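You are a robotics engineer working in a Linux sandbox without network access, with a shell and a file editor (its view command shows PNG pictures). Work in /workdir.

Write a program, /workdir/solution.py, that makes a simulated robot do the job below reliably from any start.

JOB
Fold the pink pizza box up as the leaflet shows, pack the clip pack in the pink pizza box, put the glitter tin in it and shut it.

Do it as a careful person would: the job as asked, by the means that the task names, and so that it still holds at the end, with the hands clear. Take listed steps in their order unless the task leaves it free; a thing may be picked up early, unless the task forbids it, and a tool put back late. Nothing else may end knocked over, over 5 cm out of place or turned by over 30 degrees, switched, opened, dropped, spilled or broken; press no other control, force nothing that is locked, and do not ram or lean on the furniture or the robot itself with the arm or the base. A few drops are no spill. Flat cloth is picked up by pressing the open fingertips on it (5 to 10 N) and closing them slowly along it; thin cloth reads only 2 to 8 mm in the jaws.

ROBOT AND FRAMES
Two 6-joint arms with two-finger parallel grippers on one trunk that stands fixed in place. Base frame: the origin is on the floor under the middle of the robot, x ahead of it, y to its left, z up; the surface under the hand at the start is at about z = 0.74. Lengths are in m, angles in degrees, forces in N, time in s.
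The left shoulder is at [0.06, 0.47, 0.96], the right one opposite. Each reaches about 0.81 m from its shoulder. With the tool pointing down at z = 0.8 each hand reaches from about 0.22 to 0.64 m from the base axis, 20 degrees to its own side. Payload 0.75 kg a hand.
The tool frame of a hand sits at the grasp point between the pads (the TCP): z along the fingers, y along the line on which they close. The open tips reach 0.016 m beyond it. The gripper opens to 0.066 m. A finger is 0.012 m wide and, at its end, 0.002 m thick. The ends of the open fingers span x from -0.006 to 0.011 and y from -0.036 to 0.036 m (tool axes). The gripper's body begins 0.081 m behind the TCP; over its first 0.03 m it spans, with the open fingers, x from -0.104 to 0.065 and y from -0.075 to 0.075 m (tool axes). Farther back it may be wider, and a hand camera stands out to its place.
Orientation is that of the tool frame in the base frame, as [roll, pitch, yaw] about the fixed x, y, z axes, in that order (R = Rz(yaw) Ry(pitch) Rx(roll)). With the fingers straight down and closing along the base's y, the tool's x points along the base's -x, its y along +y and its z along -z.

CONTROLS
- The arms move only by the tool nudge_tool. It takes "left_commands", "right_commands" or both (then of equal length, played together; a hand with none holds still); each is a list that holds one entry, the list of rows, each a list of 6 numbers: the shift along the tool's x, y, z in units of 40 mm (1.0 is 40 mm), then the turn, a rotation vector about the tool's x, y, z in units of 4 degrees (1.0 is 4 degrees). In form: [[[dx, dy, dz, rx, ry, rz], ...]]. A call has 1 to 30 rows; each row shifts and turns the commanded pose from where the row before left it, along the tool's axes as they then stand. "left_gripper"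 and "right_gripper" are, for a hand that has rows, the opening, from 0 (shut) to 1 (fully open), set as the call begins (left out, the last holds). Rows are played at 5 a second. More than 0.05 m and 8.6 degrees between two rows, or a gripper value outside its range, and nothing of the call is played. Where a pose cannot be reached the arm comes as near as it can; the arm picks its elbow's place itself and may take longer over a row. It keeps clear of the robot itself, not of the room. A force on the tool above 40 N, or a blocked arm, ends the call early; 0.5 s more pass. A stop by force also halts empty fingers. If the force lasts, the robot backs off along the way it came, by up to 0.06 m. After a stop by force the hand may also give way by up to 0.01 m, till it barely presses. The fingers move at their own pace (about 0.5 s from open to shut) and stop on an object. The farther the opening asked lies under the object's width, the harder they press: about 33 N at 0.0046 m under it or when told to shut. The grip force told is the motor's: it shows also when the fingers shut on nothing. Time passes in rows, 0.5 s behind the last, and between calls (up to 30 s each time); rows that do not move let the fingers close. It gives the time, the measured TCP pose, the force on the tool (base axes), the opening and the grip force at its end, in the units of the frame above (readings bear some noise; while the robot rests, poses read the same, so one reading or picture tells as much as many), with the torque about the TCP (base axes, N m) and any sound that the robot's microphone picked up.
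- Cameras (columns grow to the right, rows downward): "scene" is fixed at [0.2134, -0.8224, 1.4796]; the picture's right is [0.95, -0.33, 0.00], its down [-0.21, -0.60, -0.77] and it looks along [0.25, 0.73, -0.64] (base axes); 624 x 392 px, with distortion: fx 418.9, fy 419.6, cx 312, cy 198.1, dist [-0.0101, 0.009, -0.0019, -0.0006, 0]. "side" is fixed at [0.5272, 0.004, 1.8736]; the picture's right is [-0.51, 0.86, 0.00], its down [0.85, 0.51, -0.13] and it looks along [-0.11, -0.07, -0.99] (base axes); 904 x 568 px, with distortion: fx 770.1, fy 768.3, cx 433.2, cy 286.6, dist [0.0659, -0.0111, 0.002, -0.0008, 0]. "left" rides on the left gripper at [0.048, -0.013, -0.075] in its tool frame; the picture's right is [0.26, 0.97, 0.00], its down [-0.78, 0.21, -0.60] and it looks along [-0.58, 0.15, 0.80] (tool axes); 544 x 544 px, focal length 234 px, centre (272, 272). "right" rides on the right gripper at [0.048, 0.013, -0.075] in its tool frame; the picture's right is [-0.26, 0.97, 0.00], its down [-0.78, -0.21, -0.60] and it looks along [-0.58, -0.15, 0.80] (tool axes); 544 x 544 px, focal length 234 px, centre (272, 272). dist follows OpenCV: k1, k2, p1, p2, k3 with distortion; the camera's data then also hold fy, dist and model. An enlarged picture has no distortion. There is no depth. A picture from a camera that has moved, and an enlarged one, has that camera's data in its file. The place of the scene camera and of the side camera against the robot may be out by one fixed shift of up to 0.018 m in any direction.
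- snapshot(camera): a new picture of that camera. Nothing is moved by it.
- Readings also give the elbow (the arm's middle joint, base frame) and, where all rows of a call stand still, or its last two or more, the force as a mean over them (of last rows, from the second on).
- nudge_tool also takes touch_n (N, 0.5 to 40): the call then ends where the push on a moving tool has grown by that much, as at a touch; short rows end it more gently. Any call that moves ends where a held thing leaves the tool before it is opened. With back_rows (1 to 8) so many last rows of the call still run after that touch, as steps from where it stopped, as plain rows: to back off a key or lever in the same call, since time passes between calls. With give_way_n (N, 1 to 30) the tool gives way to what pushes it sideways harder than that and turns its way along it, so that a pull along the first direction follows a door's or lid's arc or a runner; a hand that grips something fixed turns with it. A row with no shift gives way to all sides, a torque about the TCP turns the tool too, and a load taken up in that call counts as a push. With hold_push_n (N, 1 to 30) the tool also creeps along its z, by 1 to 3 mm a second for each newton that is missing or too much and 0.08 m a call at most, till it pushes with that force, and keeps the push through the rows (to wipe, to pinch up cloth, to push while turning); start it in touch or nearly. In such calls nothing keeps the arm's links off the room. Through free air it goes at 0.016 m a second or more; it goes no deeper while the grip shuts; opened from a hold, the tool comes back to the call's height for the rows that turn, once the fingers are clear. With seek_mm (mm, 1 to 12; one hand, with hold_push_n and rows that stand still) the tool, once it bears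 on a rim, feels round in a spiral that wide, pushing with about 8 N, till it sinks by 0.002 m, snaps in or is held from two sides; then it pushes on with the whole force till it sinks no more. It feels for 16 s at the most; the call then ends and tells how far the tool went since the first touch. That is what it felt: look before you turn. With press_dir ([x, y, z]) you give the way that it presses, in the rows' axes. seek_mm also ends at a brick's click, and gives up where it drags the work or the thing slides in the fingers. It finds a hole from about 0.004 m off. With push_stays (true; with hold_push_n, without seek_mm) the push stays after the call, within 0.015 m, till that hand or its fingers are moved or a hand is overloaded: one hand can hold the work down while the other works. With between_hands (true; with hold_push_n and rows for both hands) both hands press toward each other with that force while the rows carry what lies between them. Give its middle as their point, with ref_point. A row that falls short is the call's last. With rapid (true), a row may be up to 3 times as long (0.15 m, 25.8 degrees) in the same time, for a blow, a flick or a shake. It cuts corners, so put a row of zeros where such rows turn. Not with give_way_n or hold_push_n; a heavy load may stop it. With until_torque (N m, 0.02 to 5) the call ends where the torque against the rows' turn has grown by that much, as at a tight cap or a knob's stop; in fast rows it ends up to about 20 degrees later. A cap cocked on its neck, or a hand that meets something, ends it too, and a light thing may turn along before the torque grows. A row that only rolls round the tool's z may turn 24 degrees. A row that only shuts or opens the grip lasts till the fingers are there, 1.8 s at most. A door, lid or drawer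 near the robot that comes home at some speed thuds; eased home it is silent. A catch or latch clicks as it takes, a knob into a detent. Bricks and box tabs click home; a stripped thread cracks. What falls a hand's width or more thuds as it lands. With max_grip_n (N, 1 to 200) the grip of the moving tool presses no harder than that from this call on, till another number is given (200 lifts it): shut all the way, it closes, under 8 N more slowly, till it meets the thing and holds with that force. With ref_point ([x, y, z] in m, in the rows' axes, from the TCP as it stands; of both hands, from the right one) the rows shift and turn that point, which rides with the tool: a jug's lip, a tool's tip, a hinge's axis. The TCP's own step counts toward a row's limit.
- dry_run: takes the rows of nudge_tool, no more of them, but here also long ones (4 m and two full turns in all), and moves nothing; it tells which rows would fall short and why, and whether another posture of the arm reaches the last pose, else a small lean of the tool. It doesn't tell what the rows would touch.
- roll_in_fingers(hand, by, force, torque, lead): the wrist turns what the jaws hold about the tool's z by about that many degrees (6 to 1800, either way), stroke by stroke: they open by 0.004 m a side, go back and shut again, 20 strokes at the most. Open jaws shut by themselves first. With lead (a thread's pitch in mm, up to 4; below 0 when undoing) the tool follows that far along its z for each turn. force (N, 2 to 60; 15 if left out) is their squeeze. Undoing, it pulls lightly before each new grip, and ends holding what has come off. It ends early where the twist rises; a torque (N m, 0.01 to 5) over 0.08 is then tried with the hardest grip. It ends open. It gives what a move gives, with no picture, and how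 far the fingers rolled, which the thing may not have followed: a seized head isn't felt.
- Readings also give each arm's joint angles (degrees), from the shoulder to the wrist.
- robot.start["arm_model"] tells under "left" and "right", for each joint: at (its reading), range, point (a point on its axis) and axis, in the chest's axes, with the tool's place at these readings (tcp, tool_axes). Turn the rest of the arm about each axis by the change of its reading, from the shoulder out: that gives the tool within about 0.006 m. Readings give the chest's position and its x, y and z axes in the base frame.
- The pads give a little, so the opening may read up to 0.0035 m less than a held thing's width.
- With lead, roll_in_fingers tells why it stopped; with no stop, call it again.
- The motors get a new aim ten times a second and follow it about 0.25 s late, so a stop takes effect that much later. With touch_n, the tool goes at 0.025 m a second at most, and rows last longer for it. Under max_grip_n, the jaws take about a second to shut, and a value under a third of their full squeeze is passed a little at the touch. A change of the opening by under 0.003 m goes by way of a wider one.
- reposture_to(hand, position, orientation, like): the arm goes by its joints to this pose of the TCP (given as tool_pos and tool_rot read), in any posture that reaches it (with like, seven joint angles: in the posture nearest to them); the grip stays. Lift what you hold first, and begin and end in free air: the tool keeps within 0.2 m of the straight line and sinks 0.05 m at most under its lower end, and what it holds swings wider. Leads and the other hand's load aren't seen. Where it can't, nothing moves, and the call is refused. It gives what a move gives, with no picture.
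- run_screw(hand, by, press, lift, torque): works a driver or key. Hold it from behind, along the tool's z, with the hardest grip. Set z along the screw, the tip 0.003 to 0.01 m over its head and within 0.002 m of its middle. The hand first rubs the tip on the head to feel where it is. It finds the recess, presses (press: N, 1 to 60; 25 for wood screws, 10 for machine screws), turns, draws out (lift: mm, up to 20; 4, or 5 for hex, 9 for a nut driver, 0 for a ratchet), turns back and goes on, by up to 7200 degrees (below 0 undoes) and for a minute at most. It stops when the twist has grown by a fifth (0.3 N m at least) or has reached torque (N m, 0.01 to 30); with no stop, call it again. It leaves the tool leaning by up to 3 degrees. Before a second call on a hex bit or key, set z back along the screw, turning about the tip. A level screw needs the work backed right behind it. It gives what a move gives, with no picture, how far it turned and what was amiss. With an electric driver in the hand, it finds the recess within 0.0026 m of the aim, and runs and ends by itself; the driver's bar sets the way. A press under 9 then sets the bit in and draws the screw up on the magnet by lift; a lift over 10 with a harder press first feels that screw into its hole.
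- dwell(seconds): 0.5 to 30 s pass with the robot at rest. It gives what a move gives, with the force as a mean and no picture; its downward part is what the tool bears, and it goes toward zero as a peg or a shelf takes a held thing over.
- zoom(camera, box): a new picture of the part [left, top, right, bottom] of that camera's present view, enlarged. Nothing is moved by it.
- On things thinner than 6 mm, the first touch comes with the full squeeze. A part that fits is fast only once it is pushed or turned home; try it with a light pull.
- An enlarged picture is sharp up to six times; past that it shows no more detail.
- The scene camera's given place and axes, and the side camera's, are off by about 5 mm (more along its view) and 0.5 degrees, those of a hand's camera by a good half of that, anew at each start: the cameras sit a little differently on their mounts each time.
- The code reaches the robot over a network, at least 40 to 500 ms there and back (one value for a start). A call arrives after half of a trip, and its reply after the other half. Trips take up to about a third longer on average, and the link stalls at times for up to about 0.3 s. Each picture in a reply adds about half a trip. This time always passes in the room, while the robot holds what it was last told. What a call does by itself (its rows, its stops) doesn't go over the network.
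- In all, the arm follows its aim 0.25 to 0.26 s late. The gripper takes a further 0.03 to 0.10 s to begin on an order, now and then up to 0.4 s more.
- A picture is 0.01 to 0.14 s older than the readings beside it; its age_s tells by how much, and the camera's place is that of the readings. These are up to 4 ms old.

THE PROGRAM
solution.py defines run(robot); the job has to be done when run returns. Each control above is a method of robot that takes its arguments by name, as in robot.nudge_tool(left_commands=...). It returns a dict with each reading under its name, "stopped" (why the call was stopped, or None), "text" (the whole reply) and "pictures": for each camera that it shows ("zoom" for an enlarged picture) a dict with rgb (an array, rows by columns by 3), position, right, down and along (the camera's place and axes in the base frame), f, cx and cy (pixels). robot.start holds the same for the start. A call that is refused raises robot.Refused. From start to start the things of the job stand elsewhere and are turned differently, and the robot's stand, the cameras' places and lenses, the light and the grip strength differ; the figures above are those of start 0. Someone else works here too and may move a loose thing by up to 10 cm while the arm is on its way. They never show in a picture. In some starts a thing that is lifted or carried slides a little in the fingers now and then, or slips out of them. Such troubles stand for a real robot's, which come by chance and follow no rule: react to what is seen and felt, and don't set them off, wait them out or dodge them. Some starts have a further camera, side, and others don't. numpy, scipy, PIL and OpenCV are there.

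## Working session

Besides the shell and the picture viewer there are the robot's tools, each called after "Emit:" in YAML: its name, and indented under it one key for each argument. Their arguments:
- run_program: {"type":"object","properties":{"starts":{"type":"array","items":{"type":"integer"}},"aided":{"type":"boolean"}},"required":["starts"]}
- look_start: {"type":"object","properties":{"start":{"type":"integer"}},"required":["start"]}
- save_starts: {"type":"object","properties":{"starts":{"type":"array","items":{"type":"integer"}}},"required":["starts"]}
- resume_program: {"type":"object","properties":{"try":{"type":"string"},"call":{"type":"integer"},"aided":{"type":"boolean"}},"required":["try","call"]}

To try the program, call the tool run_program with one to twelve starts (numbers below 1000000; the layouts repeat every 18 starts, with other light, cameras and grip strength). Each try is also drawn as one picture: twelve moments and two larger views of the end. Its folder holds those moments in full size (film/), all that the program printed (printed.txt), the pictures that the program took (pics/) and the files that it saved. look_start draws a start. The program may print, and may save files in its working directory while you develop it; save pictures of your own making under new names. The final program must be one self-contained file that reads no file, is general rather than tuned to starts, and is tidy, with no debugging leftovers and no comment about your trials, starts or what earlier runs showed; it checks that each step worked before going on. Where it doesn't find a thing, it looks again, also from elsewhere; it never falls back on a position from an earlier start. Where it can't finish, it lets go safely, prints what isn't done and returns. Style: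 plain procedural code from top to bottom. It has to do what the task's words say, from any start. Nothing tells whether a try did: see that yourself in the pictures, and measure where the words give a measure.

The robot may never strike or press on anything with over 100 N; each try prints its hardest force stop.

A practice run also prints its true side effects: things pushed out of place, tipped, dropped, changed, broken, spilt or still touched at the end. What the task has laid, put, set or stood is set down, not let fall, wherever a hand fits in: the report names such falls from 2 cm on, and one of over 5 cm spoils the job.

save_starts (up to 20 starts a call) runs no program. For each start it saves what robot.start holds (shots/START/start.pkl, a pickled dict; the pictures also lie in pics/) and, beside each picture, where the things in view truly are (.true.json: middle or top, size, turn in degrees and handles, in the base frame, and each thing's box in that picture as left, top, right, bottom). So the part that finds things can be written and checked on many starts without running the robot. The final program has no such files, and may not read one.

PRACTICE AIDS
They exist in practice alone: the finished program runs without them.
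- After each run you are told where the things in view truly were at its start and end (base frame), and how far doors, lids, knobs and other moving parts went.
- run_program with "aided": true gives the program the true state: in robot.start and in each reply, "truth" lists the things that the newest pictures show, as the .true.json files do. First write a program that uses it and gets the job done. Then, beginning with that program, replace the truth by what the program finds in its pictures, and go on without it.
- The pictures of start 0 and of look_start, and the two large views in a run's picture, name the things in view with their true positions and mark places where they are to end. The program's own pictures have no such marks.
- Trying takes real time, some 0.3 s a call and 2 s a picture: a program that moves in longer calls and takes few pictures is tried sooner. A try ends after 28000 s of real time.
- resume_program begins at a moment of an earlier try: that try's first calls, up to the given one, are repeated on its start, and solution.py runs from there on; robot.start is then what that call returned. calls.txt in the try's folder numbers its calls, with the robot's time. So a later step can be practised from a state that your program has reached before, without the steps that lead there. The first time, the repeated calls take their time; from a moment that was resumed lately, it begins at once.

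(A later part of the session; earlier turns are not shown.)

```bash
cd /workdir && cat src/moves.py
```

```text
# Balls that cover the gripper's body, cameras and wrist: x, y, z from the fingertips and radius.
BULK = np.array([[0, 60, -102, 27], [0, -60, -102, 27], [0, 0, -90, 38], [42, 0, -100, 28], [-65, 0, -132, 33],
                 [-103, 0, -132, 33], [-5, 0, -160, 48], [0, 0, -216, 48], [0, 0, -45, 36]]) / 1000
# Tilt and roll of the hand, for one view of the box after the other.
BOX_VIEWS = [(27, 0), (15, 70), (15, -70), (35, 110), (35, -110)]


def room(hand, pose):
    """The least gap between the hand's body and the other hand, the table or the robot's stand."""
    mine, theirs, radii = *(BULK[:, :3] @ R.T + p for p, R in (pose, aimed(other(hand)))), BULK[:, 3]
    between = np.linalg.norm(mine[:, None] - theirs, axis=2) - radii[:, None] - radii
    stand = np.maximum(mine[:, 0] - 0.168, mine[:, 2] - 0.9) - radii
    return min(between.min() - 0.015, stand.min(), (mine[:-1, 2] - radii[:-1]).min() - TABLE + 0.01)


def easiest(hand, choices, shared=None, least=-1.0):
    """Of several lists of poses, each with a cost, the one that suits the arm best."""
    best, chosen = least, None
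    for poses, cost in sorted(choices, key=lambda choice: choice[1]):
        score = min(1, min(room(hand, pose) for pose in poses[:shared]) / 0.015) - cost
        if score > best:
            score = min(score, ease(hand, poses[::max(1, len(poses) // 4)] + poses[-1:]) - cost)
        if score > best:
            best, chosen = score, poses
    if chosen is None:
        raise Setback('the %s hand cannot reach its work' % hand)
    return chosen


def lifted(pose, height):
    return np.array([pose[0][0], pose[0][1], max(pose[0][2], TABLE + height)]), pose[1]


def shifted(pose, shift):
    return pose[0] + shift, pose[1]


def is_over(hand, pose, distance, angle):
    p, R = aimed(hand)
    return np.linalg.norm((p - pose[0])[:2]) < distance and np.degrees(np.linalg.norm(turn_of(R.T @ pose[1]))) < angle


def from_shoulder(hand, point):
    return np.linalg.norm((point - ARM[hand]['points'][1])[:2])


def tip_down(R):
    """How far the lowest corner of the fingertips lies under their middle."""
    return 0.001 * abs(R[2, 2]) + 0.005 * abs(R[2, 0]) + 0.002 * abs(R[2, 1])


def rise(hand, height):
    """Take the load off the tips and lift them to this height over the table."""
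    for _ in range(3):
        if aimed(hand)[0][2] < TABLE + height - 0.005:
            top = lifted(aimed(hand), height)
            poses = [shifted(top, -radial(hand, top[0]) * back) for back in (0, 0.01, 0.02, 0.04, 0.07)]
            top = next((pose for pose in poses if joints_for(hand, pose, ARM[hand]['aim'])[1] < 0.0005), poses[-1])
            move(hand, [top], step=0.025, push=NO_PUSH)


def fly(hand, pose, height=0.11):
    """Bring the hand through free air to this height over a pose."""
    rise(hand, height)
    q = posture(hand, lifted(pose, height))
    if q is None:
        raise Setback('the %s hand cannot reach its work' % hand)
    jump(hand, q)


def open_jaws(hand):
    if ARM[hand]['width'] < OPEN - 0.006:
        move(hand, [aimed(hand)], grip=OPEN, max_grip_n=200)


def release(hand, height=0.11):
    """Set down what the hand holds, let go of it and lift the hand clear."""
    arm = ARM[hand]
    if arm['way down']:
        move(hand, arm['way down'], step=0.015)
    if arm['width'] > arm['grip'] + 0.001:
        pose = aimed(hand)
        move(hand, [pose], grip=0.03 if arm['holds'] == 'front' and WORLD['clicked'] else OPEN, max_grip_n=200, push=NO_PUSH)
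        move(hand, [shifted(pose, -pose[1][:, 2] * 0.035)])
    arm.update({'holds': None, 'way down': []})
    rise(hand, height)


def park(hand):
    release(hand)
    point = np.array([0.33, SIDE[hand] * 0.3 - 0.1, TABLE + 0.18])
    fly(hand, (point, leaning(hand, point, 15)), max(0.11, box_height() + 0.07))


def look(hand, u, v, *groups, here=False):
    """See how the box lies about this point of it: from where the hand is if asked, then from one view after the other."""
    before, shots, height = BOX['pose'], [], max(0.178, box_height() + 0.08)
    for view in [None] * here + BOX_VIEWS:
        if view:
            R = leaning(hand, at(u, v, 0), *view)
            pose = (at(u, v, 0) + R[:, 2] * height / R[2, 2], R)
            if ease(hand, [pose]) < -1 or room(hand, pose) < -0.01:
                continue
            if not is_over(hand, pose, 0.012, 5) or aimed(hand)[0][2] < pose[0][2] - 0.01:
                fly(hand, pose, height - 0.06)
        open_jaws(hand)
        shots.append(take_picture(hand))
        if update_box(shots[-1], groups, 0.005):
            break
    else:
        if shots:
            BOX['pose'] = search(shots)
        if not any(update_box(shot, groups, 0.01) for shot in shots):
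            BOX['pose'] = before
            raise Setback('the box is not seen clearly')
    if np.linalg.norm((BOX['pose'] - before) * [1, 1, 0.2]) > 0.035 and ARM[other(hand)]['holds']:
        raise Setback('the box has moved')


def stand_on(hand, point, R, force):
    """Press the open fingertips on flat card or on the table."""
    pose = (point + EZ * tip_down(R), R)
    fly(hand, pose)
    ARM[hand]['holds'] = 'floor'
    move(hand, [shifted(pose, EZ * 0.015), shifted(pose, EZ * 0.005), pose], step=0.03, grip=OPEN, max_grip_n=200)
    move(hand, [pose], push=[0, 0, -0.5 * force])
    move(hand, [pose], push=[0, 0, -np.clip(1.5 * force + 3 - ARM[hand]['force'][2], 0.2 * force, force + 4)])
    if true_pose(hand)[0][2] > pose[0][2] + 0.015:
        raise Setback('the %s hand came down on something else' % hand)


def pin(hand, v, lean):
    """Hold the blank still with the open fingertips, the hand leaning out of the other one's way."""
    choices = [([(at(u, v, 3), leaning(hand, at(u, v, 3), tilt, 0, skew))], abs(skew + SIDE[hand] * 25) / 200 + abs(tilt - lean) / 100 + u / 200)
               for u in (0, 25, 50) for tilt in (25, 35, 45) for skew in (0, 25, -25)]
    stand_on(hand, *easiest(hand, choices)[0], 22)


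def wall_grasps(wall):
    """Ways of taking an upright wall between the fingers from above, each with a cost."""
    if wall == 'front':
        return [((at(u, 103.2, 30), tool_axes(way(tilt, 0, -1), way(side, 0, 0))), tilt + abs(u) / 200)
                for u in (0, -30) for tilt in (0, 0.15, 0.3, 0.45) for side in (1, -1)]
    angle = np.radians(BOX['angles'][wall])
    point = at(SIGNS[wall] * (101.5 + max(0, 49 * np.cos(angle) - 12)), -35, min(32, 49 * np.sin(angle) - 14))
    return [((point, tool_axes(way(0, tilt, -1), way(0, -1, 0))), abs(tilt - 0.6)) for tilt in (0.7, 0.6, 0.45, 0.3)]


def check_hold(hand):
    thin, thick = {'near': (1, 5), 'far': (1, 5), 'front': (6, 13)}.get(ARM[hand]['holds'], (43, 57))
    if not thin < 1000 * ARM[hand]['width'] < thick:
        raise Setback('the %s hand has no hold on the %s' % (hand, ARM[hand]['holds']))


def hold_wall(hand, wall, press, *goals):
    """Hold the box by a wall, slide it to the first of these poses and press it on the table there."""
    if ARM[hand]['holds'] != wall:
        release(hand, 0.09)
        pose = easiest(hand, [([pose] + [carried(pose, goal) for goal in goals], cost) for pose, cost in wall_grasps(wall)])[0]
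        fly(hand, pose, 0.09)
        move(hand, [shifted(pose, -pose[1][:, 2] * 0.035), pose], grip=0.05, max_grip_n=200)
        ARM[hand]['holds'] = wall
        move(hand, [pose], grip=0, max_grip_n=30, rest=2)
    check_hold(hand)
    if wall in SIGNS and BOX['angles'][wall] > 80:
        BOX['angles'][wall] = 88
    pose = carried(aimed(hand), goals[0])
    if not is_over(hand, pose, 0.006, 2):
        move(hand, [pose], twist=4, push=NO_PUSH, rest=1)
        BOX['pose'] = np.array(goals[0], float)
        check_hold(hand)
    move(hand, [aimed(hand)], push=[0, 0, -press])


# Creasing a flat-lying flap: one fingertip stands on the card while the other one carries the flap's edge up and over.

TOP_ROLL = 40.0
# Extra roll, which lifts the outer fingertip, for one try at a flat flap after the other.
PINCH_ROLLS = [0, 1.3, 0, -1, 2.3]


def jaws(inner, out, R, roll, width):
    """Pose with the inner fingertip at a point and the tool rolled about it, so that the outer fingertip lifts."""
    spin = about(cross(out, EZ), roll)
    return inner + spin @ out * width / 2, spin @ R


def stroke_plan(length, rest, inset, goal):
    """Flap angle, roll and opening, degree by degree, while the outer finger carries a flap's edge round its hinge."""
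    steps, depth = [], length * np.sin(np.radians(rest))
    for angle in np.arange(rest, goal + 1):
        x, z = inset + length * np.cos(np.radians(angle)), length * np.sin(np.radians(angle))
        roll = np.degrees(np.arctan2(z, x) - np.arcsin(min(1, depth / np.hypot(x, z))))
        roll = min(TOP_ROLL, max(roll, TOP_ROLL * (angle - rest) / max(100 - rest, 35), steps[-1][1] if steps else 0))
        width = x * np.cos(np.radians(roll)) + z * np.sin(np.radians(roll))
        if width < 0.002:
            break
        if angle - roll > 90:
            width = inset * np.sin(np.radians(angle)) / np.sin(np.radians(angle - roll))
        steps.append((angle, roll, width))
        if roll == TOP_ROLL and angle < 84:
            break
    return np.array(steps)


def stroke_tool(hand, inner, out, steps):
    """The tool's orientation, as upright as the arm's reach allows, for a stroke."""
    along, choices = cross(EZ, out), []
    some = [(0, 0, 0), (0, -2, steps[0, 2])] + list(steps[::8]) + [steps[-1]]
    for tilt in (0, 0.08, -0.08, 0.15, -0.15, 0.3, -0.3, 0.45, -0.45):
        for side in (1, -1):
            R = tool_axes(along * tilt - EZ, along * side)
            choices.append(([jaws(inner, out, R, roll, width) for _, roll, width in some],
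                            abs(tilt) * (3 if steps[0, 0] < 5 else 1) + 0.2 * (R[:, 0] @ aimed(hand)[1][:, 0] < 0)))
    return easiest(hand, choices, least=0.3 if steps[0, 0] > 50 else -1)[0][1]


def bear(hand, inner, out, R, width, force):
    """Stand the inner fingertip on the card; gives the push to ask for so that it presses with this force."""
    move(hand, [jaws(inner + EZ * height, out, R, -2, width) for height in (0.052, 0.012)], step=0.022, twist=7.5,
         grip=width, max_grip_n=200)
    move(hand, [jaws(inner + EZ * height, out, R, -2, width) for height in (0.005, 0.001, 0, 0)], push=np.outer([0, 0, -8, -15], EZ))
    if true_pose(hand)[0][2] > inner[2] + 0.015:
        raise Setback('the %s hand came down on the flap' % hand)
    return float(np.clip(18 + force - ARM[hand]['force'][2], 8, force + 5))


def first_stroke(hand, hinge, out, R, length, force):
    """Pinch a flap that lies flat on the table by its edge, and lift it."""
    inner, width = hinge - out * 0.012 + EZ * (0.003 + tip_down(R)), 0.012 + length
    press = bear(hand, inner, out, R, min(OPEN, width + 0.009), force)
    slid = (true_pose(hand)[0] - aimed(hand)[0]) @ out
    inner, width = inner + out * 0.002, width - 0.002
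    follow(hand, [jaws(inner, out, R, roll, width) for roll in (-2, -2, -4.2, -4.2, -2.4, -2.4)],
           [-EZ * press - out * pull for pull in (0, 0, 0, 4, 8, 10)], grip=width - slid - 0.005, max_grip_n=8)
    follow(hand, [jaws(inner, out, R, roll, width - 0.002) for roll in np.linspace(0, 33, 7)[1:]],
           [-EZ * press - out * 10], grip=length - 0.003, max_grip_n=10)
    ease_off(hand, inner, out, R)


def stroke(hand, inner, out, R, steps, force):
    """Bend a flap that already stands off the table farther, by rolling the hand and closing the jaws."""
    press = bear(hand, inner, out, R, min(OPEN, steps[0, 2] + 0.009), force)
    if move(hand, [jaws(inner, out, R, -2, steps[0, 2])], grip=steps[0, 2] - (0.016 if steps[0, 0] < 12 else 0.008),
            push=[0, 0, -press], max_grip_n=12, rest=2):
        shift, done = max(ARM[hand]['width'] - steps[0, 2] - 0.002, -0.005), 0
        rolled = int(np.argmax(steps[:, 1] > steps[-1, 1] - 0.1))
        for end in np.linspace(rolled, len(steps) - 1, 1 + int(np.ceil((len(steps) - rolled - 4) / 28))).astype(int):
            rows = np.linspace(done, end, 3 if done else 7).astype(int)[1:]
            poses, width = [jaws(inner, out, R, steps[k, 1], steps[k, 2] + shift) for k in rows], steps[end, 2] + shift
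            if not move(hand, poses, twist=8.4, grip=min(ARM[hand]['grip'], width - 0.006), max_grip_n=15):
                break
            if ARM[hand]['width'] > width + 0.005:
                break
            done = end
    ease_off(hand, inner, out, R)


def ease_off(hand, inner, out, R):
    """Take the load off the rolled fingers, open them and lift them clear."""
    roll, width = np.degrees(np.arcsin(true_pose(hand)[1][:, 2] @ out)), ARM[hand]['width']
    count = 1 + int((OPEN - width) / np.interp(from_shoulder(hand, inner), [0.3, 0.45], [0.02, OPEN]))
    inner = inner + EZ * 0.002
    move(hand, [jaws(inner, out, R, roll, width)], push=[0, 0, -8], max_grip_n=6)
    for part in np.arange(1, count + 1) / count:
        opening = width + (OPEN - width) * part
        move(hand, [jaws(inner, out, R, roll * (1 - 0.4 * part), opening)], step=0.04, twist=8.4, grip=opening)
    for _ in range(2):
        if move(hand, [jaws(inner + EZ * 0.006, out, R, roll * 0.4, OPEN), jaws(inner + EZ * 0.048, out, R, 0, OPEN)],
                step=0.03, twist=8.4, push=NO_PUSH, grip=OPEN, max_grip_n=200):
            break
    rise(hand, 0.13)


def crease(hand, name, spot, goal, bend):
    """Bend a flap, stroke by stroke, until it stays at the goal angle. False if it stands, but is out of reach."""
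    point, axis, outline = PANELS[name][1:]
    outward = np.array([-axis[1], axis[0]])
    length, place = max((np.array(outline) - point) @ outward) / 1000, np.array(point) + spot * np.abs(axis)
    force = 25 if 'wing' in name else np.interp(from_shoulder(hand, at(*place, 0)), [0.25, 0.45], [24, 29])
    rolls = cycle(PINCH_ROLLS[name == 'far wing':])
    for count in range(18):
        rest, out, overloads = max(0, BOX['angles'][name]), way(*outward, 0), WORLD['overloads']
        if rest > goal:
            return True
        flat = rest < (5 if count % 3 else 9)
        inset = 0.009 if flat else min(0.058 - length * np.cos(np.radians(rest)), length + (0.002 if name in SIGNS else -0.004))
        steps = stroke_plan(length, 0, inset, 38) if flat else stroke_plan(length, rest, inset, min(176, bend))
        try:
            R = stroke_tool(hand, at(*place, 3) - out * inset, out, steps)
        except Setback:
            if rest < 50:
                raise
            return False
        if not count or not is_over(hand, (at(*place, 0), R), 0.06, 25):
            fly(hand, (at(*place, 0), R), 0.13)
        if count and flat:
            first_stroke(hand, at(*place, 0), out, about(cross(out, EZ), next(rolls)) @ R, length, force)
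        elif count:
            stroke(hand, at(*place, 3) - out * inset + EZ * tip_down(R), out, R, steps, force - 4 * (rest > 12))
            bend += 4 * (rest > 55)
        force = max(21, force - 2 * (WORLD['overloads'] > overloads))
< truncated lines 305-326 >
...r roll in (0, 60, -60, 120, -120):
                R = leaning(hand, edge[5], tilt, roll, skew)
                choices.append(([against(place, normal, R, 0.022) for place, normal in zip(edge, normals)], tilt / 60))
    poses = easiest(hand, choices)
    fly(hand, poses[0], 0.08)
    move(hand, poses[:1], step=0.025, grip=0, max_grip_n=200)
    if true_pose(hand)[0][2] > poses[0][0][2] + 0.012:
        raise Setback('the %s hand came down on the %s' % (hand, ear))
    follow(hand, poses[1:], [normal * angle / 80 for angle, normal in zip(angles, normals)][1:], rest=1)
    move(hand, [poses[-3], lifted(poses[-5], 0.09)], step=0.025, push=NO_PUSH)


# The front wall, and the inner wall that rolls down over the ears.

# The leading fingertip's v and z, the tool's roll, the opening and the downward force, as the inner wall is rolled down.
ROLL_PATH = [(100, 91, -38.5, 50, 1), (87, 84, -38.5, 50, 2.4), (81, 76, -40, 50, 3.4), (78, 68, -32.5, 50, 3.4),
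             (88, 61, -38, 28, 6), (88, 44, -35, 28, 10), (74.5, 39, -9.4, 40, 3.4), (77, 27, 3, 34, 3.4), (80, 18, -1, 29, 2)]
LOCKED = {'front': 89.5, 'top': 81, 'inner': 98}
FRONT_GUESSES = [LOCKED] + [{'front': front, 'top': top, 'inner': inner} for front in range(0, 71, 7)
                            for top, inner in ((1, 1), (10, 5), (22, 10), (42, 10), (42, 35), (43, 62)) if front > 25 or top < 20]


def wall_point(distance, front, bend):
    """Point on the outside of the inner wall, and its inward normal, with the front wall and the roll at these angles."""
    angles = {'front': front, 'top': bend / 2, 'inner': bend / 2}
    point = on('inner', (0, 162.4 + distance, 0), angles)
    return point, unit(on('inner', (0, 162.4 + distance, 1), angles) - point)


def swung(pose, pivot, axis, angle):
    return pivot + about(axis, angle) @ (pose[0] - pivot), about(axis, angle) @ pose[1]


def raise_front(hand):
    """While the other hand lifts the blank by its far wall, get under the front wall; then bend it up."""
    points, choices, helper = [wall_point(33, front, 13) for front in (13, 24, 36, 48, 60, 72, 82)], [], other(hand)
    for skew in (0, 15, -15, 30):
        out = about(EZ, skew) @ way(0, -1, 0)
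        places = [at(40, 228, 17), at(40, 200, 15)] + [point - normal * 0.004 + way(0.04, 0, 0) for point, normal in points]
        choices.append(([(place, tool_axes(out - EZ * 1.1, -out)) for place in places], abs(skew) / 100))
    poses, held = easiest(hand, choices), aimed(helper)
    fly(hand, poses[0], 0.06)
    ARM[helper]['way down'] = [held]
    move(helper, [shifted(swung(held, at(-101.5, 0, 0), way(0, -1, 0), 10), EZ * 0.012)], step=0.012, twist=3, push=NO_PUSH)
    check_hold(helper)
    move(hand, poses[:2], step=0.015, grip=0, max_grip_n=200, rest=1)
    move(helper, [held], step=0.012, twist=3)
    ARM[helper]['way down'] = []
    move(helper, [held], push=[0, 0, -12])
    follow(hand, poses[2:], [normal * 1.5 for _, normal in points], rest=1)
    move(hand, [poses[-3], poses[-4], shifted(poses[-4], way(0, 0.03, 0.03))], step=0.025, push=NO_PUSH)


def roll_front(hand):
    """One fingertip brings the inner wall over the ears and down while the other one stays before the front wall."""
    front, bend = BOX['angles']['front'], BOX['angles']['top'] + BOX['angles']['inner']
    if bend < 60:
        stages = [(wall_point(40, angle, max(bend, least))[0], -38.5, 0.05) for angle, least in np.linspace((front, 0), (66, 24), 3)]
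        path = ROLL_PATH
    else:
        stages = [(on('front', (0, 146, 0), {'front': angle}) + way(0, -0.046, 0.042), -42, 0.062) for angle in np.linspace(front, 86, 5)]
        path = ROLL_PATH[4:]
    stages += [(at(0, v, z), roll, width / 1000) for v, z, roll, width, _ in path]
    choices = []
    for side in (1, -1):
        for tilt in (0, 0.15, 0.3, 0.45):
            R = tool_axes(way(tilt, 0, -1), way(side, 0, 0))
            poses = [jaws(lead, way(0, 1, 0), R, roll, width) for lead, roll, width in stages]
            choices.append(([shifted(poses[0], way(0, 0.022, 0))] + poses + [(at(0, 102, 12), R)], tilt))
    poses = easiest(hand, choices)
    fly(hand, shifted(poses[0], way(0, 0.015, 0)), 0.12)
    move(hand, poses[:1], grip=stages[0][2], max_grip_n=200)
    follow(hand, poses[1:6], [way(0, -0.4 * k, -0.15 * k * k * (bend < 60)) for k in range(5)], rest=1)
    for pose, (_, _, _, width, force) in zip(poses[6:-1], ROLL_PATH[-len(poses[6:-1]):]):
        move(hand, [pose], step=0.008, twist=5, grip=width / 1000, push=way(0, -1.2, -force))
        if true_pose(hand)[0][2] > pose[0][2] + 0.016:
            raise Setback('the inner wall does not go down')
    seat_tabs(hand, poses[-1][1])


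def seat_tabs(hand, R):
    """Squeeze the foot of the rolled wall, rocking the fingers so that the tabs ride over the floor and drop in."""
    def pose(roll, width):
        return jaws(at(0, 108, 12), way(0, -1, 0), R, roll, width)

    ARM[hand]['holds'] = 'front'
    move(hand, [pose(-3, 0.022)], grip=0, max_grip_n=200, push=NO_PUSH, rest=2)
    for roll in (7, -5, 10, -6, 12, -8, 14, -9, 14, -10):
        move(hand, [pose(roll, ARM[hand]['width'])], twist=4, rest=1)
        if roll < 0 and (ARM[hand]['width'] < 0.0096 or WORLD['clicked']):
            break
    move(hand, [pose(-5, ARM[hand]['width'])], max_grip_n=8, push=[0, 0, -8], rest=1)
    check_hold(hand)
    BOX['angles'].update(LOCKED, **{side + ' front ear': 90 for side in SIGNS})


def press_tabs(hand):
    """While the other hand holds the rolled wall flat and leans aside, press on its top until the tabs click home."""
    def on_top(v, R):
        return at(85, v, 54) + R @ (np.clip(R[2] * 5, -1, 1) * [0.005, 0.002, 0]), R

    helper, choices = other(hand), []
    release(hand)
    held = aimed(helper)
    move(helper, easiest(helper, [([swung(held, held[0], way(0, 1, 0), -lean)], -lean / 60) for lean in (29, 15, 0)]), twist=4)
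    for tilt in (45, 50, 55):
        for bearing in (20, 30, 40, 55):
            for roll in (0, 30, -30):
                out = about(EZ, bearing) @ way(0, 1, 0)
                pose = on_top(102, tool_axes(out * np.tan(np.radians(tilt)) - EZ, -out) @ about(EZ, roll))
                choices.append(([pose, shifted(pose, way(0, -0.02, 0.03))], tilt / 100 + abs(roll) / 200))
    R = easiest(hand, choices)[0][1]
    fly(hand, on_top(50, R))
    look(hand, 0, 0, here=True)
    fly(hand, on_top(70, R), 0.09)
    for v, force in ((101.5, 20), (99.5, 22), (103.5, 26), (101.5, 26)):
        top = on_top(v, R)
        move(hand, [shifted(top, EZ * 0.012), top], grip=0, max_grip_n=200)
        move(hand, [top, top, top], push=[0, 0, -force], rest=1)
        move(hand, [top, shifted(top, EZ * 0.015)], push=NO_PUSH)
        if WORLD['clicked']:
            break
    move(hand, [lifted(on_top(30, R), 0.11)])


# The back wall and the lid.

# Distance from the lid's hinge, angle of the back wall and of the lid, tilt of the tool, forward and downward force.
LID_PATH = [(120, 60, 28, 50, 1, 0), (60, 64, 24, 50, 2, 0), (24, 68, 20, 50, 2, 0), (24, 80, 22, 50, 2, 0),
            (24, 91, 27, 48, 3, 1), (25, 92, 42, 44, 3, 4), (30, 91, 54, 40, 3, 4), (50, 90, 62, 36, 3, 3),
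            (80, 90, 67, 32, 2, 2), (115, 90, 71, 30, 1, 1.5), (150, 90, 74, 30, 1, 1), (150, 90, 84, 30, 0, 2),
            (160, 90, 90, 30, 0, 10)]
OPEN_LID_GUESSES = [{'back': back, 'lid': lid} for back in range(0, 61, 5) for lid in (-10, -2, 6, 14) if back + lid > -3]
LID_GUESSES = ([{'lid': lid, 'back': 89} for lid in (90, 86, 82, 78, 74, 70, 64, 58, 50)]
               + [{'lid': lid, 'back': back} for back in range(20, 81, 10) for lid in range(0, 61, 10)])


def lid_point(distance, back, lid):
    """Point on the outside of the lid, and its inward normal, with the back wall and the lid at these angles."""
    angles = {'back': back, 'lid': lid}
    point = on('lid', (0, -155.8 - distance, 0), angles)
    return point, unit(on('lid', (0, -155.8 - distance, 1), angles) - point)


def lid_poses(hand, back, lid, path):
    """Poses of the shut fingertips: two that lead behind the lid, those that bring it to the path, and the path's."""
    if back + lid < 60:
        states = [(185, *angles, 50) for angles in np.linspace((back, lid), (55, 30), 5)[1:]]
        under = lid_point(203, back, lid)[0] + way(0, 0.012, -0.022)
        entry = [under - way(0, 0.045, 0), under]
    else:
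        states, (point, normal) = [], lid_point(120, back, lid)
        entry = [point - normal * 0.05, point - normal * 0.01]
    states += path
    places, choices = entry + [point - normal * 0.004 for point, normal in (lid_point(*state[:3]) for state in states)], []
    for skew in (0, -20, -40):
        out = about(EZ, skew) @ way(0, 1, 0)
        choices.append(([(place, tool_axes(out * np.tan(np.radians(state[3])) - EZ, out))
                         for place, state in zip(places, states[:1] * 2 + states)], -skew / 100))
    return easiest(hand, choices, max(2, len(places) - 7))


def raise_back(hand):
    """While the other hand tips the box by its front wall, get under the lid; then push the back wall upright."""
    poses, helper = lid_poses(hand, 13, 7, LID_PATH[:5]), other(hand)
    start, held = shifted(poses[0], way(0, -0.03, 0)), aimed(helper)
    fly(hand, start, 0.12)
    ARM[helper]['way down'] = [held]
    move(helper, [swung(held, at(0, 108, 0), way(-1, 0, 0), 27)], twist=3.5, push=NO_PUSH, rest=2)
    check_hold(helper)
    move(hand, [start, shifted(poses[1], way(0, 0.02, 0))], grip=0, max_grip_n=200)
    move(helper, [held], twist=3.5)
    ARM[helper]['way down'] = []
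    move(helper, [held], push=[0, 0, -8])
    move(hand, poses[2:10], step=0.03)
    move(hand, poses[10:], step=0.008, push=way(0, 3, -1), rest=1)
    move(hand, poses[-2:4:-1] + [shifted(poses[5], way(0, -0.13, 0))], step=0.025, push=NO_PUSH)
    rise(hand, 0.25)


def backstop(hand):
    """Stand the open fingertips on the table before the front wall, so that the box cannot slide forward."""
    choices = [([(at(0, 115, 0), tool_axes(way(lean, -np.tan(np.radians(tilt)), -1), way(0, 1, 0)))], abs(tilt - 38) / 50 + abs(lean))
               for tilt in (30, 38, 46) for lean in (0, -0.1, 0.1)]
    stand_on(hand, *easiest(hand, choices)[0], 10)


def shut_lid(hand):
    """Push the lid over from behind, near its hinge first, while the other hand guides the flap in; then press it down."""
    back, lid, helper = BOX['angles']['back'], BOX['angles']['lid'], other(hand)
    path = [state for state in LID_PATH[:-3] if state[1] + state[2] > back + lid] + LID_PATH[-3:]
    poses, pushed = lid_poses(hand, back, lid, path), path[-9:]
    fly(hand, poses[0], max(0.25, box_height() + 0.05))
    move(hand, poses[:-len(pushed)], step=0.03, grip=0, max_grip_n=200)
    for pose, state in zip(poses[-len(pushed):-2], pushed):
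        arrived = move(hand, [pose], step=0.012, push=way(0, state[4], -state[5]))
        if not arrived or np.linalg.norm(true_pose(hand)[0] - pose[0]) > 0.022:
            move(hand, [poses[-len(pushed)], poses[0]], push=NO_PUSH)
            raise Setback('the lid sticks on its way')
    R = aimed(helper)[1]
    move(helper, [(at(0, 118, 30), R), (at(0, 138, 50), R)], step=0.025, push=NO_PUSH)
    move(helper, [(at(0, 138, 72), R)], grip=0)
    move(helper, [(at(0, 91, 72), R)], step=0.012)
    move(hand, [poses[-2]], step=0.008, push=[0, 0, -path[-2][5]], rest=1)
    move(helper, [(at(0, 140, 80), R)])
    move(hand, [poses[-1]], step=0.008, push=[0, 0, -path[-1][5]], rest=2)
    move(hand, [lifted(poses[-1], 0.075)], step=0.008, push=[0, 0, 0])


# The goods.

# Where the fingertips stand (x, y) and the bearing of the camera's side, for one view of the table after the other.
TABLE_VIEWS = [(0.44, 0.4, 90), (0.33, 0.2, 130), (0.52, 0.26, 110), (0.3, 0.48, 120), (0.36, 0.04, 110), (0.45, 0.55, 90)]


def locate(hand, name):
    """The middle and the heading of a thing, wherever it lies on this hand's side of the table."""
    for x, y, bearing in TABLE_VIEWS:
        side, point = about(EZ, bearing) @ EX, np.array([x, y, TABLE + 0.26])
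        fly(hand, (point, tool_axes(-side * 0.15 - EZ, side)))
        open_jaws(hand)
        found = find_good(take_picture(hand), name, point - side * 0.08, 0.28)
        if found:
            return found
    raise Setback('the %s is not found' % name)


def carry_poses(hand, centre, headings, spots):
    """Where the hand takes a thing, lifts it, has it over the box and sets it down."""
    choices = []
    for tilt in (0, 0.15, 0.3, 0.45, 0.6):
        for heading in headings:
            for u, v, turned in spots:
                along, ahead = about(EZ, heading) @ EX, about(EZ, turned) @ way(1, 0, 0)
                for side in (1, -1):
                    take = (centre + EZ * 0.011, tool_axes(along * tilt - EZ, along * side))
                    put = (at(u, v, 8), tool_axes(ahead * tilt - EZ, ahead * side))
                    choices.append(([take, lifted(take, 0.078), lifted(put, 0.078), put], tilt))
    return easiest(hand, choices)


def stow(hand, name, headings, spots):
    """Carry a thing into the box and set it down at one of these spots; gives where it then lies (u, v in mm)."""
    before, (centre, heading) = np.zeros(3), locate(hand, name)
    for _ in range(6):
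        take, over, above, put = carry_poses(hand, centre, headings(heading), spots)
        if not is_over(hand, take, 0.015, 10) or aimed(hand)[0][2] > TABLE + 0.12:
            fly(hand, take)
        if np.linalg.norm(centre - before) < 0.012:
            break
        before, (centre, heading) = centre, find_good(take_picture(hand), name, centre, 0.12) or locate(hand, name)
    else:
        raise Setback('the %s does not stay in one place' % name)
    move(hand, [lifted(take, 0.05), take], step=0.015, rest=1)
    if true_pose(hand)[0][2] > take[0][2] + 0.006:
        raise Setback('the fingers did not get down beside the %s' % name)
    ARM[hand]['holds'] = name
    move(hand, [take], grip=0, max_grip_n=25, rest=3)
    check_hold(hand)
    for pose, way_down in ((over, [take]), (above, [over, take]), (put, [above, over, take])):
        arrived = move(hand, [pose], step=0.015 if pose is put else 0.025, twist=8, rest=1)
        ARM[hand]['way down'] = way_down if ARM[hand]['width'] > 0.04 else []
        check_hold(hand)
        if not arrived or true_pose(hand)[0][2] > pose[0][2] + 0.017:
            raise Setback('the %s met something on its way' % name)
    ARM[hand]['way down'] = []
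    release(hand)
    centre, heading = find_good(take_picture(hand), name, put[0], 0.1) or locate(hand, name)
    corners = np.array([(a, b, 0) for a in (1, -1) for b in (1, -1)]) * np.r_[GOODS[name][0], 0] @ about(EZ, heading).T
    corners = (corners + 1000 * (centre - at(0, 0, 0))) @ turn([0, 0, BOX['pose'][2]])
    if np.abs(corners[:, :2]).max() > 90:
        raise Setback('the %s does not lie well inside the box' % name)
    return corners[:, :2].mean(0)
```

```bash
cd /workdir && cat src/arm.py src/box.py
```

```text
"""Fold the pink pizza box, put the clip pack and the glitter tin in it, and shut it.

The hand cameras follow the box with a model of its panels and hinges. Card springs back, so each
crease is bent well past the angle at which it is to stay. Poses are pairs of fingertip position and
tool axes in the base frame; lengths are in m unless they are said to be in mm, angles in degrees.
"""
from itertools import cycle

import cv2
import numpy as np
from scipy.optimize import least_squares
from scipy.spatial.transform import Rotation

HANDS = ('left', 'right')
SIDE = {'left': 1, 'right': -1}
JOINTS = [0, 1, 3, 4, 5, 6]
OPEN = 0.066
# Friction play (rad) and stiffness (N m / rad) of the soft joints.
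DEADBAND = np.radians([0.10, 0.07, 0.38, 0.14, 0.17, 0.15])
STIFFNESS = np.array([80.0, 240.0, 260.0, 65.0, 110.0, 30.0])
TIP = np.array([0.0025, 0.0, 0.016])
EX, EY, EZ = np.eye(3)
NO_PUSH = np.zeros((1, 3))
ARM = {}
WORLD = {}


class Setback(Exception):
    """A step did not work out; the message says why."""


def other(hand):
    return 'right' if hand == 'left' else 'left'


def turn(vector):
    return cv2.Rodrigues(np.asarray(vector, float))[0]


def turn_of(matrix):
    return Rotation.from_matrix(matrix).as_rotvec()


def about(axis, degrees):
    return turn(np.asarray(axis, float) * np.radians(degrees))


def unit(vector):
    vector = np.asarray(vector, float)
    return vector / np.linalg.norm(vector)


def cross(a, b):
    return np.stack([a[..., 1] * b[..., 2] - a[..., 2] * b[..., 1],
                     a[..., 2] * b[..., 0] - a[..., 0] * b[..., 2],
                     a[..., 0] * b[..., 1] - a[..., 1] * b[..., 0]], -1)


def chain(hand, q):
    """Pose of the fingertips, and axis and point of each joint, at joint angles q."""
    arm = ARM[hand]
    R, t, axes, points = np.eye(3), np.zeros(3), [], []
    for axis, point, angle in zip(arm['axes'], arm['points'], q - arm['at']):
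        axes.append(R @ axis)
        points.append(R @ point + t)
        step = turn(axis * angle)
        t = t + R @ (point - step @ point)
        R = R @ step
    return R @ arm['tip'] + t, R @ arm['tool'], np.array(axes), np.array(points)


def solve_joints(hand, pose, seed):
    """Joint angles for a fingertip pose, and by how much they miss it."""
    q = seed.copy()
    for _ in range(40):
        p, R, axes, points = chain(hand, q)
        miss = np.r_[pose[0] - p, 0.3 * turn_of(pose[1] @ R.T)]
        if np.abs(miss).max() < 2e-6:
            break
        J = np.vstack([cross(axes, p - points).T, 0.3 * axes.T])
        step = np.linalg.solve(J.T @ J + 1e-6 * np.eye(6), J.T @ miss)
        stuck = np.clip(q + step * 1e-3, *ARM[hand]['limits']) == q
        if stuck.any():
            J = J * ~stuck
            step = np.linalg.solve(J.T @ J + 1e-3 * np.eye(6), J.T @ miss)
            if np.abs(step).max() < 1e-4:
                break
        q = np.clip(q + step * min(1, 0.3 / (np.abs(step).max() + 1e-12)), *ARM[hand]['limits'])
    return q, np.abs(miss).max()


def take_readings(reply):
    WORLD['clicked'] = WORLD['clicked'] or any('heard' in part and 'click' in part for part in reply['text'].split('\n'))
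    for hand in HANDS:
        R = Rotation.from_euler('xyz', reply[hand + '_tool_rot'], degrees=True).as_matrix()
        read = np.radians(np.array(reply[hand + '_joint angles'])[JOINTS])
        fine, _ = solve_joints(hand, (np.array(reply[hand + '_tool_pos']) + R @ TIP, R), read)
        ARM[hand]['q'] = fine if np.abs(fine - read).max() < 0.004 else read
        ARM[hand]['width'] = reply[hand + '_gripper_width']
        ARM[hand]['force'] = np.array(reply.get(hand + '_mean force', reply[hand + '_force']))


def set_up(robot):
    WORLD.update(robot=robot, clicked=False, overloads=0)
    chest = np.array(robot.start['chest position'])
    for hand in HANDS:
        model = robot.start['arm_model'][hand]
        axes = np.array(model['axis'])[JOINTS]
        tool = Rotation.from_matrix(np.array(model['tool_axes']).T).as_matrix()
        limits = np.radians(np.array(model['range'])[JOINTS].T + [[4], [-4]])
        limits[0, 2] = np.radians(24)
        ARM[hand] = {'at': np.radians(np.array(model['at'])[JOINTS]), 'tool': tool, 'limits': limits,
                     'axes': axes / np.linalg.norm(axes, axis=1)[:, None],
                     'points': np.array(model['point'])[JOINTS] + chest,
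                     'tip': np.array(model['tcp']) + chest + tool @ TIP,
                     'offset': np.zeros(6), 'mount': np.zeros(6), 'foot': np.zeros(6), 'lean': np.zeros(6),
                     'push': np.zeros(3), 'grip': OPEN, 'holds': None, 'way down': []}
    take_readings(robot.start)
    for hand in HANDS:
        ARM[hand]['aim'] = ARM[hand]['q'].copy()
        ARM[hand]['sent'] = ARM[hand]['q'].copy()


def true_pose(hand, q=None):
    """Calibrated fingertip pose at joint readings q (the present ones if left out)."""
    arm = ARM[hand]
    p, R = chain(hand, (arm['q'] if q is None else q) + arm['offset'])[:2]
    F, foot = turn(arm['foot'][3:]), arm['points'][1]
    return F @ (p - foot) + foot + arm['foot'][:3], F @ R


def joints_for(hand, pose, seed):
    """Joint readings at which the fingertips truly have this pose, and the miss."""
    arm = ARM[hand]
    F, foot = turn(arm['foot'][3:]), arm['points'][1]
    q, miss = solve_joints(hand, (F.T @ (pose[0] - arm['foot'][:3] - foot) + foot, F.T @ pose[1]), seed + arm['offset'])
    return q - arm['offset'], miss


def aimed(hand):
    return true_pose(hand, ARM[hand]['aim'])


def jump(hand, q):
    """Go to q by the joints; this also fixes the robot's commanded pose to a known one."""
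    (p, R), robot = chain(hand, q)[:2], WORLD['robot']
    try:
        reply = robot.reposture_to(hand=hand, position=(p - R @ TIP).tolist(), like=np.insert(np.degrees(q), 2, 0.0).tolist(),
                                   orientation=Rotation.from_matrix(R).as_euler('xyz', degrees=True).tolist())
    except robot.Refused as refusal:
        raise Setback(str(refusal))
    take_readings(reply)
    ARM[hand].update(aim=q.copy(), sent=q.copy(), lean=np.zeros(6), push=np.zeros(3))
    if reply['stopped']:
        start_afresh(hand)
        raise Setback('the %s hand met something on its way' % hand)


def order_for(hand, q, push):
    """The joint command that brings the arm to q, against its sag and friction, and makes the tips push."""
    arm = ARM[hand]
    p, _, axes, points = chain(hand, q)
    masses = ((0.8, (points[1] + points[2]) / 2, 2), (0.7, (points[2] + points[4]) / 2, 3),
              (0.9, 0.65 * points[4] + 0.35 * p, 3))
    weight = np.zeros(6)
    for mass, centre, joints in masses:
        weight[1:joints] += cross(axes, centre - points)[1:joints, 2] * mass * -9.8
    load = cross(axes, p - points) @ push
    band = DEADBAND + np.radians([0, 0.095 * abs(weight[1] + 0.5 * load[1]), 0, 0, 0, 0])
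    arm['lean'] = np.clip(arm['lean'] + 6 * (q - arm['aim']) / band, -1, 1)
    arm['aim'] = q
    band[1:3] /= 1 + (push[2] / 16) ** 4
    return q + arm['lean'] * band - np.radians(0.13) * weight + load / STIFFNESS


def start_afresh(hand):
    """After a stop the robot holds the hand where it is."""
    ARM[hand].update(aim=ARM[hand]['q'].copy(), lean=np.zeros(6), push=np.zeros(3))
    ARM[hand]['sent'] = order_for(hand, ARM[hand]['aim'], np.zeros(3))


def rows_between(hand, q, q2):
    """As few rows for nudge_tool as lead from one joint command to another."""
    for parts in range(1, 99):
        poses = [chain(hand, mark)[:2] for mark in np.linspace(q, q2, parts + 1)]
        rows = np.array([np.r_[R.T @ (p2 - R2 @ TIP - p + R @ TIP) / 0.04, np.degrees(turn_of(R.T @ R2)) / 4]
                         for (p, R), (p2, R2) in zip(poses, poses[1:])])
        if np.linalg.norm(rows[:, :3], axis=1).max() < 1.15 and np.linalg.norm(rows[:, 3:], axis=1).max() < 2.14:
            break
    return rows.tolist()


def play(hand, path, grip=None, rest=0, push=None, **options):
    """Play a joint path; push is the force of the tips at its end, or one force for each entry. False if it was cut short."""
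    robot, arm, before, rows = WORLD['robot'], ARM[hand], dict(ARM[hand]), []
    forces = np.array(arm['push'] if push is None else push, float)
    if forces.ndim == 1:
        forces = np.linspace(arm['push'], forces, len(path) + 1)[1:]
    for k in range(len(path) + rest):
        order = order_for(hand, path[min(k, len(path) - 1)], forces[min(k, len(forces) - 1)])
        rows += rows_between(hand, arm['sent'], order)
        arm.update(sent=order, push=forces[-1])
    if grip is not None:
        grip = float(np.clip(grip, 0, OPEN))
        if abs(grip - arm['grip']) > 0.0032 or grip > arm['width'] + 0.005:
            arm['grip'], options[hand + '_gripper'] = grip, grip / OPEN
    for first in range(0, len(rows), 30):
        try:
            reply = robot.nudge_tool(**{hand + '_commands': [rows[first:first + 30]]}, **options)
        except robot.Refused as refusal:
            arm.update(before)
            raise Setback(str(refusal))
        options.pop(hand + '_gripper', None)
        take_readings(reply)
        if reply['stopped'] or 'out of reach' in reply['text']:
            start_afresh(hand)
            if reply['stopped']:
                WORLD['overloads'] += 'force' in reply['stopped']
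                aim, force = ARM[other(hand)]['aim'], ARM[other(hand)]['push']
                start_afresh(other(hand))
                if force.any():
                    play(other(hand), [aim], push=force)
            return False
    return True


def line(hand, poses, step, twist):
    """Joint path along straight lines through fingertip poses."""
    q, (p, R), path = ARM[hand]['aim'], aimed(hand), []
    for p2, R2 in poses:
        spin = turn_of(R2 @ R.T)
        count = int(np.ceil(max(1, np.linalg.norm(p2 - p) / step, np.degrees(np.linalg.norm(spin)) / twist) - 1e-3))
        for k in range(1, count + 1):
            q, miss = joints_for(hand, (p + (p2 - p) * k / count, turn(spin * k / count) @ R), q)
            if miss > 0.015:
                raise Setback('the %s hand cannot get there' % hand)
            path.append(q)
        p, R = p2, R2
    return path


def move(hand, poses, step=0.02, twist=6.0, **options):
    return play(hand, line(hand, poses, step, twist), **options)


def follow(hand, poses, forces, **options):
    """One row for each pose, with the tips pushing as given."""
    return play(hand, line(hand, poses, 1, 90), push=np.array(forces), **options)


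def posture(hand, pose):
    """Joint angles for a pose with the elbow up and the wrist not flipped, or None."""
    out = radial(hand, pose[0])
    for roll in (0, -100, 100):
        seed = np.radians([-SIDE[hand] * np.degrees(np.arctan2(out[1], out[0])), 25, 85, 0, 55, roll])
        q, miss = joints_for(hand, pose, seed)
        if miss < 0.001 and abs(q[3]) < np.radians(110):
            return q
    return None


def ease(hand, poses):
    """How well the arm gets through these poses: 1 when far from a stretched elbow or straight wrist, under 0 not at all."""
    q, worst = posture(hand, poses[0]), 1.0
    if q is None:
        return -9.0
    for pose in poses:
        before = q
        q, miss = joints_for(hand, pose, q)
        if miss > 0.001 or q[4] * before[4] < 0:
            return -5.0
        angles = np.degrees(q)
        worst = min(worst, (abs(angles[4]) - 4) / 14, (angles[2] - 24) / 12, (66 - angles[1]) / 6,
                    (168 - max(abs(angles[3]), abs(angles[5]))) / 15)
    return worst


def tool_axes(pointing, camera_side):
    """Tool orientation from the way the fingers point and the side on which the camera sits."""
    z = unit(pointing)
    x = unit(camera_side - z * (z @ camera_side))
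    return np.column_stack([x, np.cross(z, x), z])


def radial(hand, point):
    return unit((np.asarray(point) - ARM[hand]['points'][1]) * [1, 1, 0])


def leaning(hand, point, tilt, roll=0.0, skew=0.0):
    """Orientation with the fingers down, tilted away from the shoulder and rolled about themselves."""
    out = about(EZ, skew) @ radial(hand, point)
    R = tool_axes(out * np.sin(np.radians(tilt)) - EZ * np.cos(np.radians(tilt)), -out)
    return R @ about(EZ, roll)


TABLE = 0.74
SIGNS = {'far': 1, 'near': -1}


def mirrored(points, side):
    return [(side * u, v) for u, v in points]


def both_halves(points):
    return points + mirrored(points, -1)[::-1]


# The blank in mm: u runs away from the robot, v toward the front wall. Parent, hinge point, hinge axis, outline.
PANELS = {
    'base': (None, None, None, both_halves([(101.5, -106.5), (101.5, 106.5)])),
    'front': ('base', (0, 106.5), (1, 0), both_halves([(101.5, 106.5), (103, 114), (103, 155.7)])),
    'top': ('front', (0, 155.7), (1, 0), both_halves([(99, 155.7), (99, 162.4)])),
    'inner': ('top', (0, 162.4), (1, 0),
              both_halves([(99, 162.4), (96, 209.5), (73, 209.5), (71, 212.5), (41, 212.5), (39, 209.5)])),
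    'back': ('base', (0, -106.5), (-1, 0), both_halves([(102, -155.8), (102, -106.5)])),
    'lid': ('back', (0, -155.8), (-1, 0), both_halves([(98, -359), (98, -155.8)])),
    'flap': ('lid', (0, -359), (-1, 0), both_halves([(81, -400.5), (93, -359)]))}
for NAME, SIGN in SIGNS.items():
    PANELS[NAME] = ('base', (SIGN * 101.5, 0), (0, -SIGN),
                    mirrored([(101.5, -103.2), (150.7, -103.2), (150.7, 103.2), (101.5, 103.2)], SIGN))
    PANELS[NAME + ' front ear'] = (NAME, (0, 103.2), (1, 0),
                                   mirrored([(104.5, 103.2), (149, 103.2), (149, 143.5), (139, 163), (104.5, 163)], SIGN))
    PANELS[NAME + ' back ear'] = (NAME, (0, -103.2), (-1, 0),
                                  mirrored([(104.5, -103.2), (104.5, -159.5), (139, -159.5), (149, -139), (149, -103.2)], SIGN))
    PANELS[NAME + ' wing'] = ('lid', (SIGN * 97, 0), (0, -SIGN),
                              mirrored([(98, -162), (98, -352), (138.5, -337), (138.5, -207), (131, -191), (122, -178),
                                        (113, -168.5), (106, -163.5)], SIGN))
HINGES = list(PANELS)[1:]
# Where the middle of the base lies (x, y, heading in rad) and how far each hinge is bent, as last seen.
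BOX = {'pose': np.zeros(3), 'angles': dict.fromkeys(HINGES, 0.0)}


def way(u, v, z):
    """A direction of the box in the base frame."""
    return turn([0, 0, BOX['pose'][2]]) @ np.array([u, v, z], float)


def at(u, v, z):
    """A point given in mm from the middle of the box, in the base frame."""
    return way(u, v, z) / 1000 + [BOX['pose'][0], BOX['pose'][1], TABLE]


def frames(pose, angles):
    """For each panel, the matrix and offset that take a point of the flat blank (mm) to the base frame."""
    found = {'base': (turn([0, 0, pose[2]]) / 1000, np.array([pose[0], pose[1], TABLE]))}
    for name, (parent, point, axis, _) in PANELS.items():
        if parent:
            (M, t), hinge, R = found[parent], np.r_[point, 1.5], about(np.r_[axis, 0], angles.get(name, 0))
            found[name] = (M @ R, t + M @ (hinge - R @ hinge))
    return found


def on(panel, point, changes=None):
    """Where a point of the flat blank is, with the hinges as last seen but for these changes."""
    M, t = frames(BOX['pose'], {**BOX['angles'], **(changes or {})})[panel]
    return M @ np.array(point, float) + t


def box_height():
    return max(on(name, (u, v, 1.5))[2] for name, panel in PANELS.items() for u, v in panel[3]) - TABLE


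def carried(pose, goal):
    """Where a pose comes to lie when it moves with the box to a new place."""
    spin = turn([0, 0, goal[2] - BOX['pose'][2]])
    return spin @ (pose[0] - at(0, 0, 0)) + [goal[0], goal[1], TABLE], spin @ pose[1]
```

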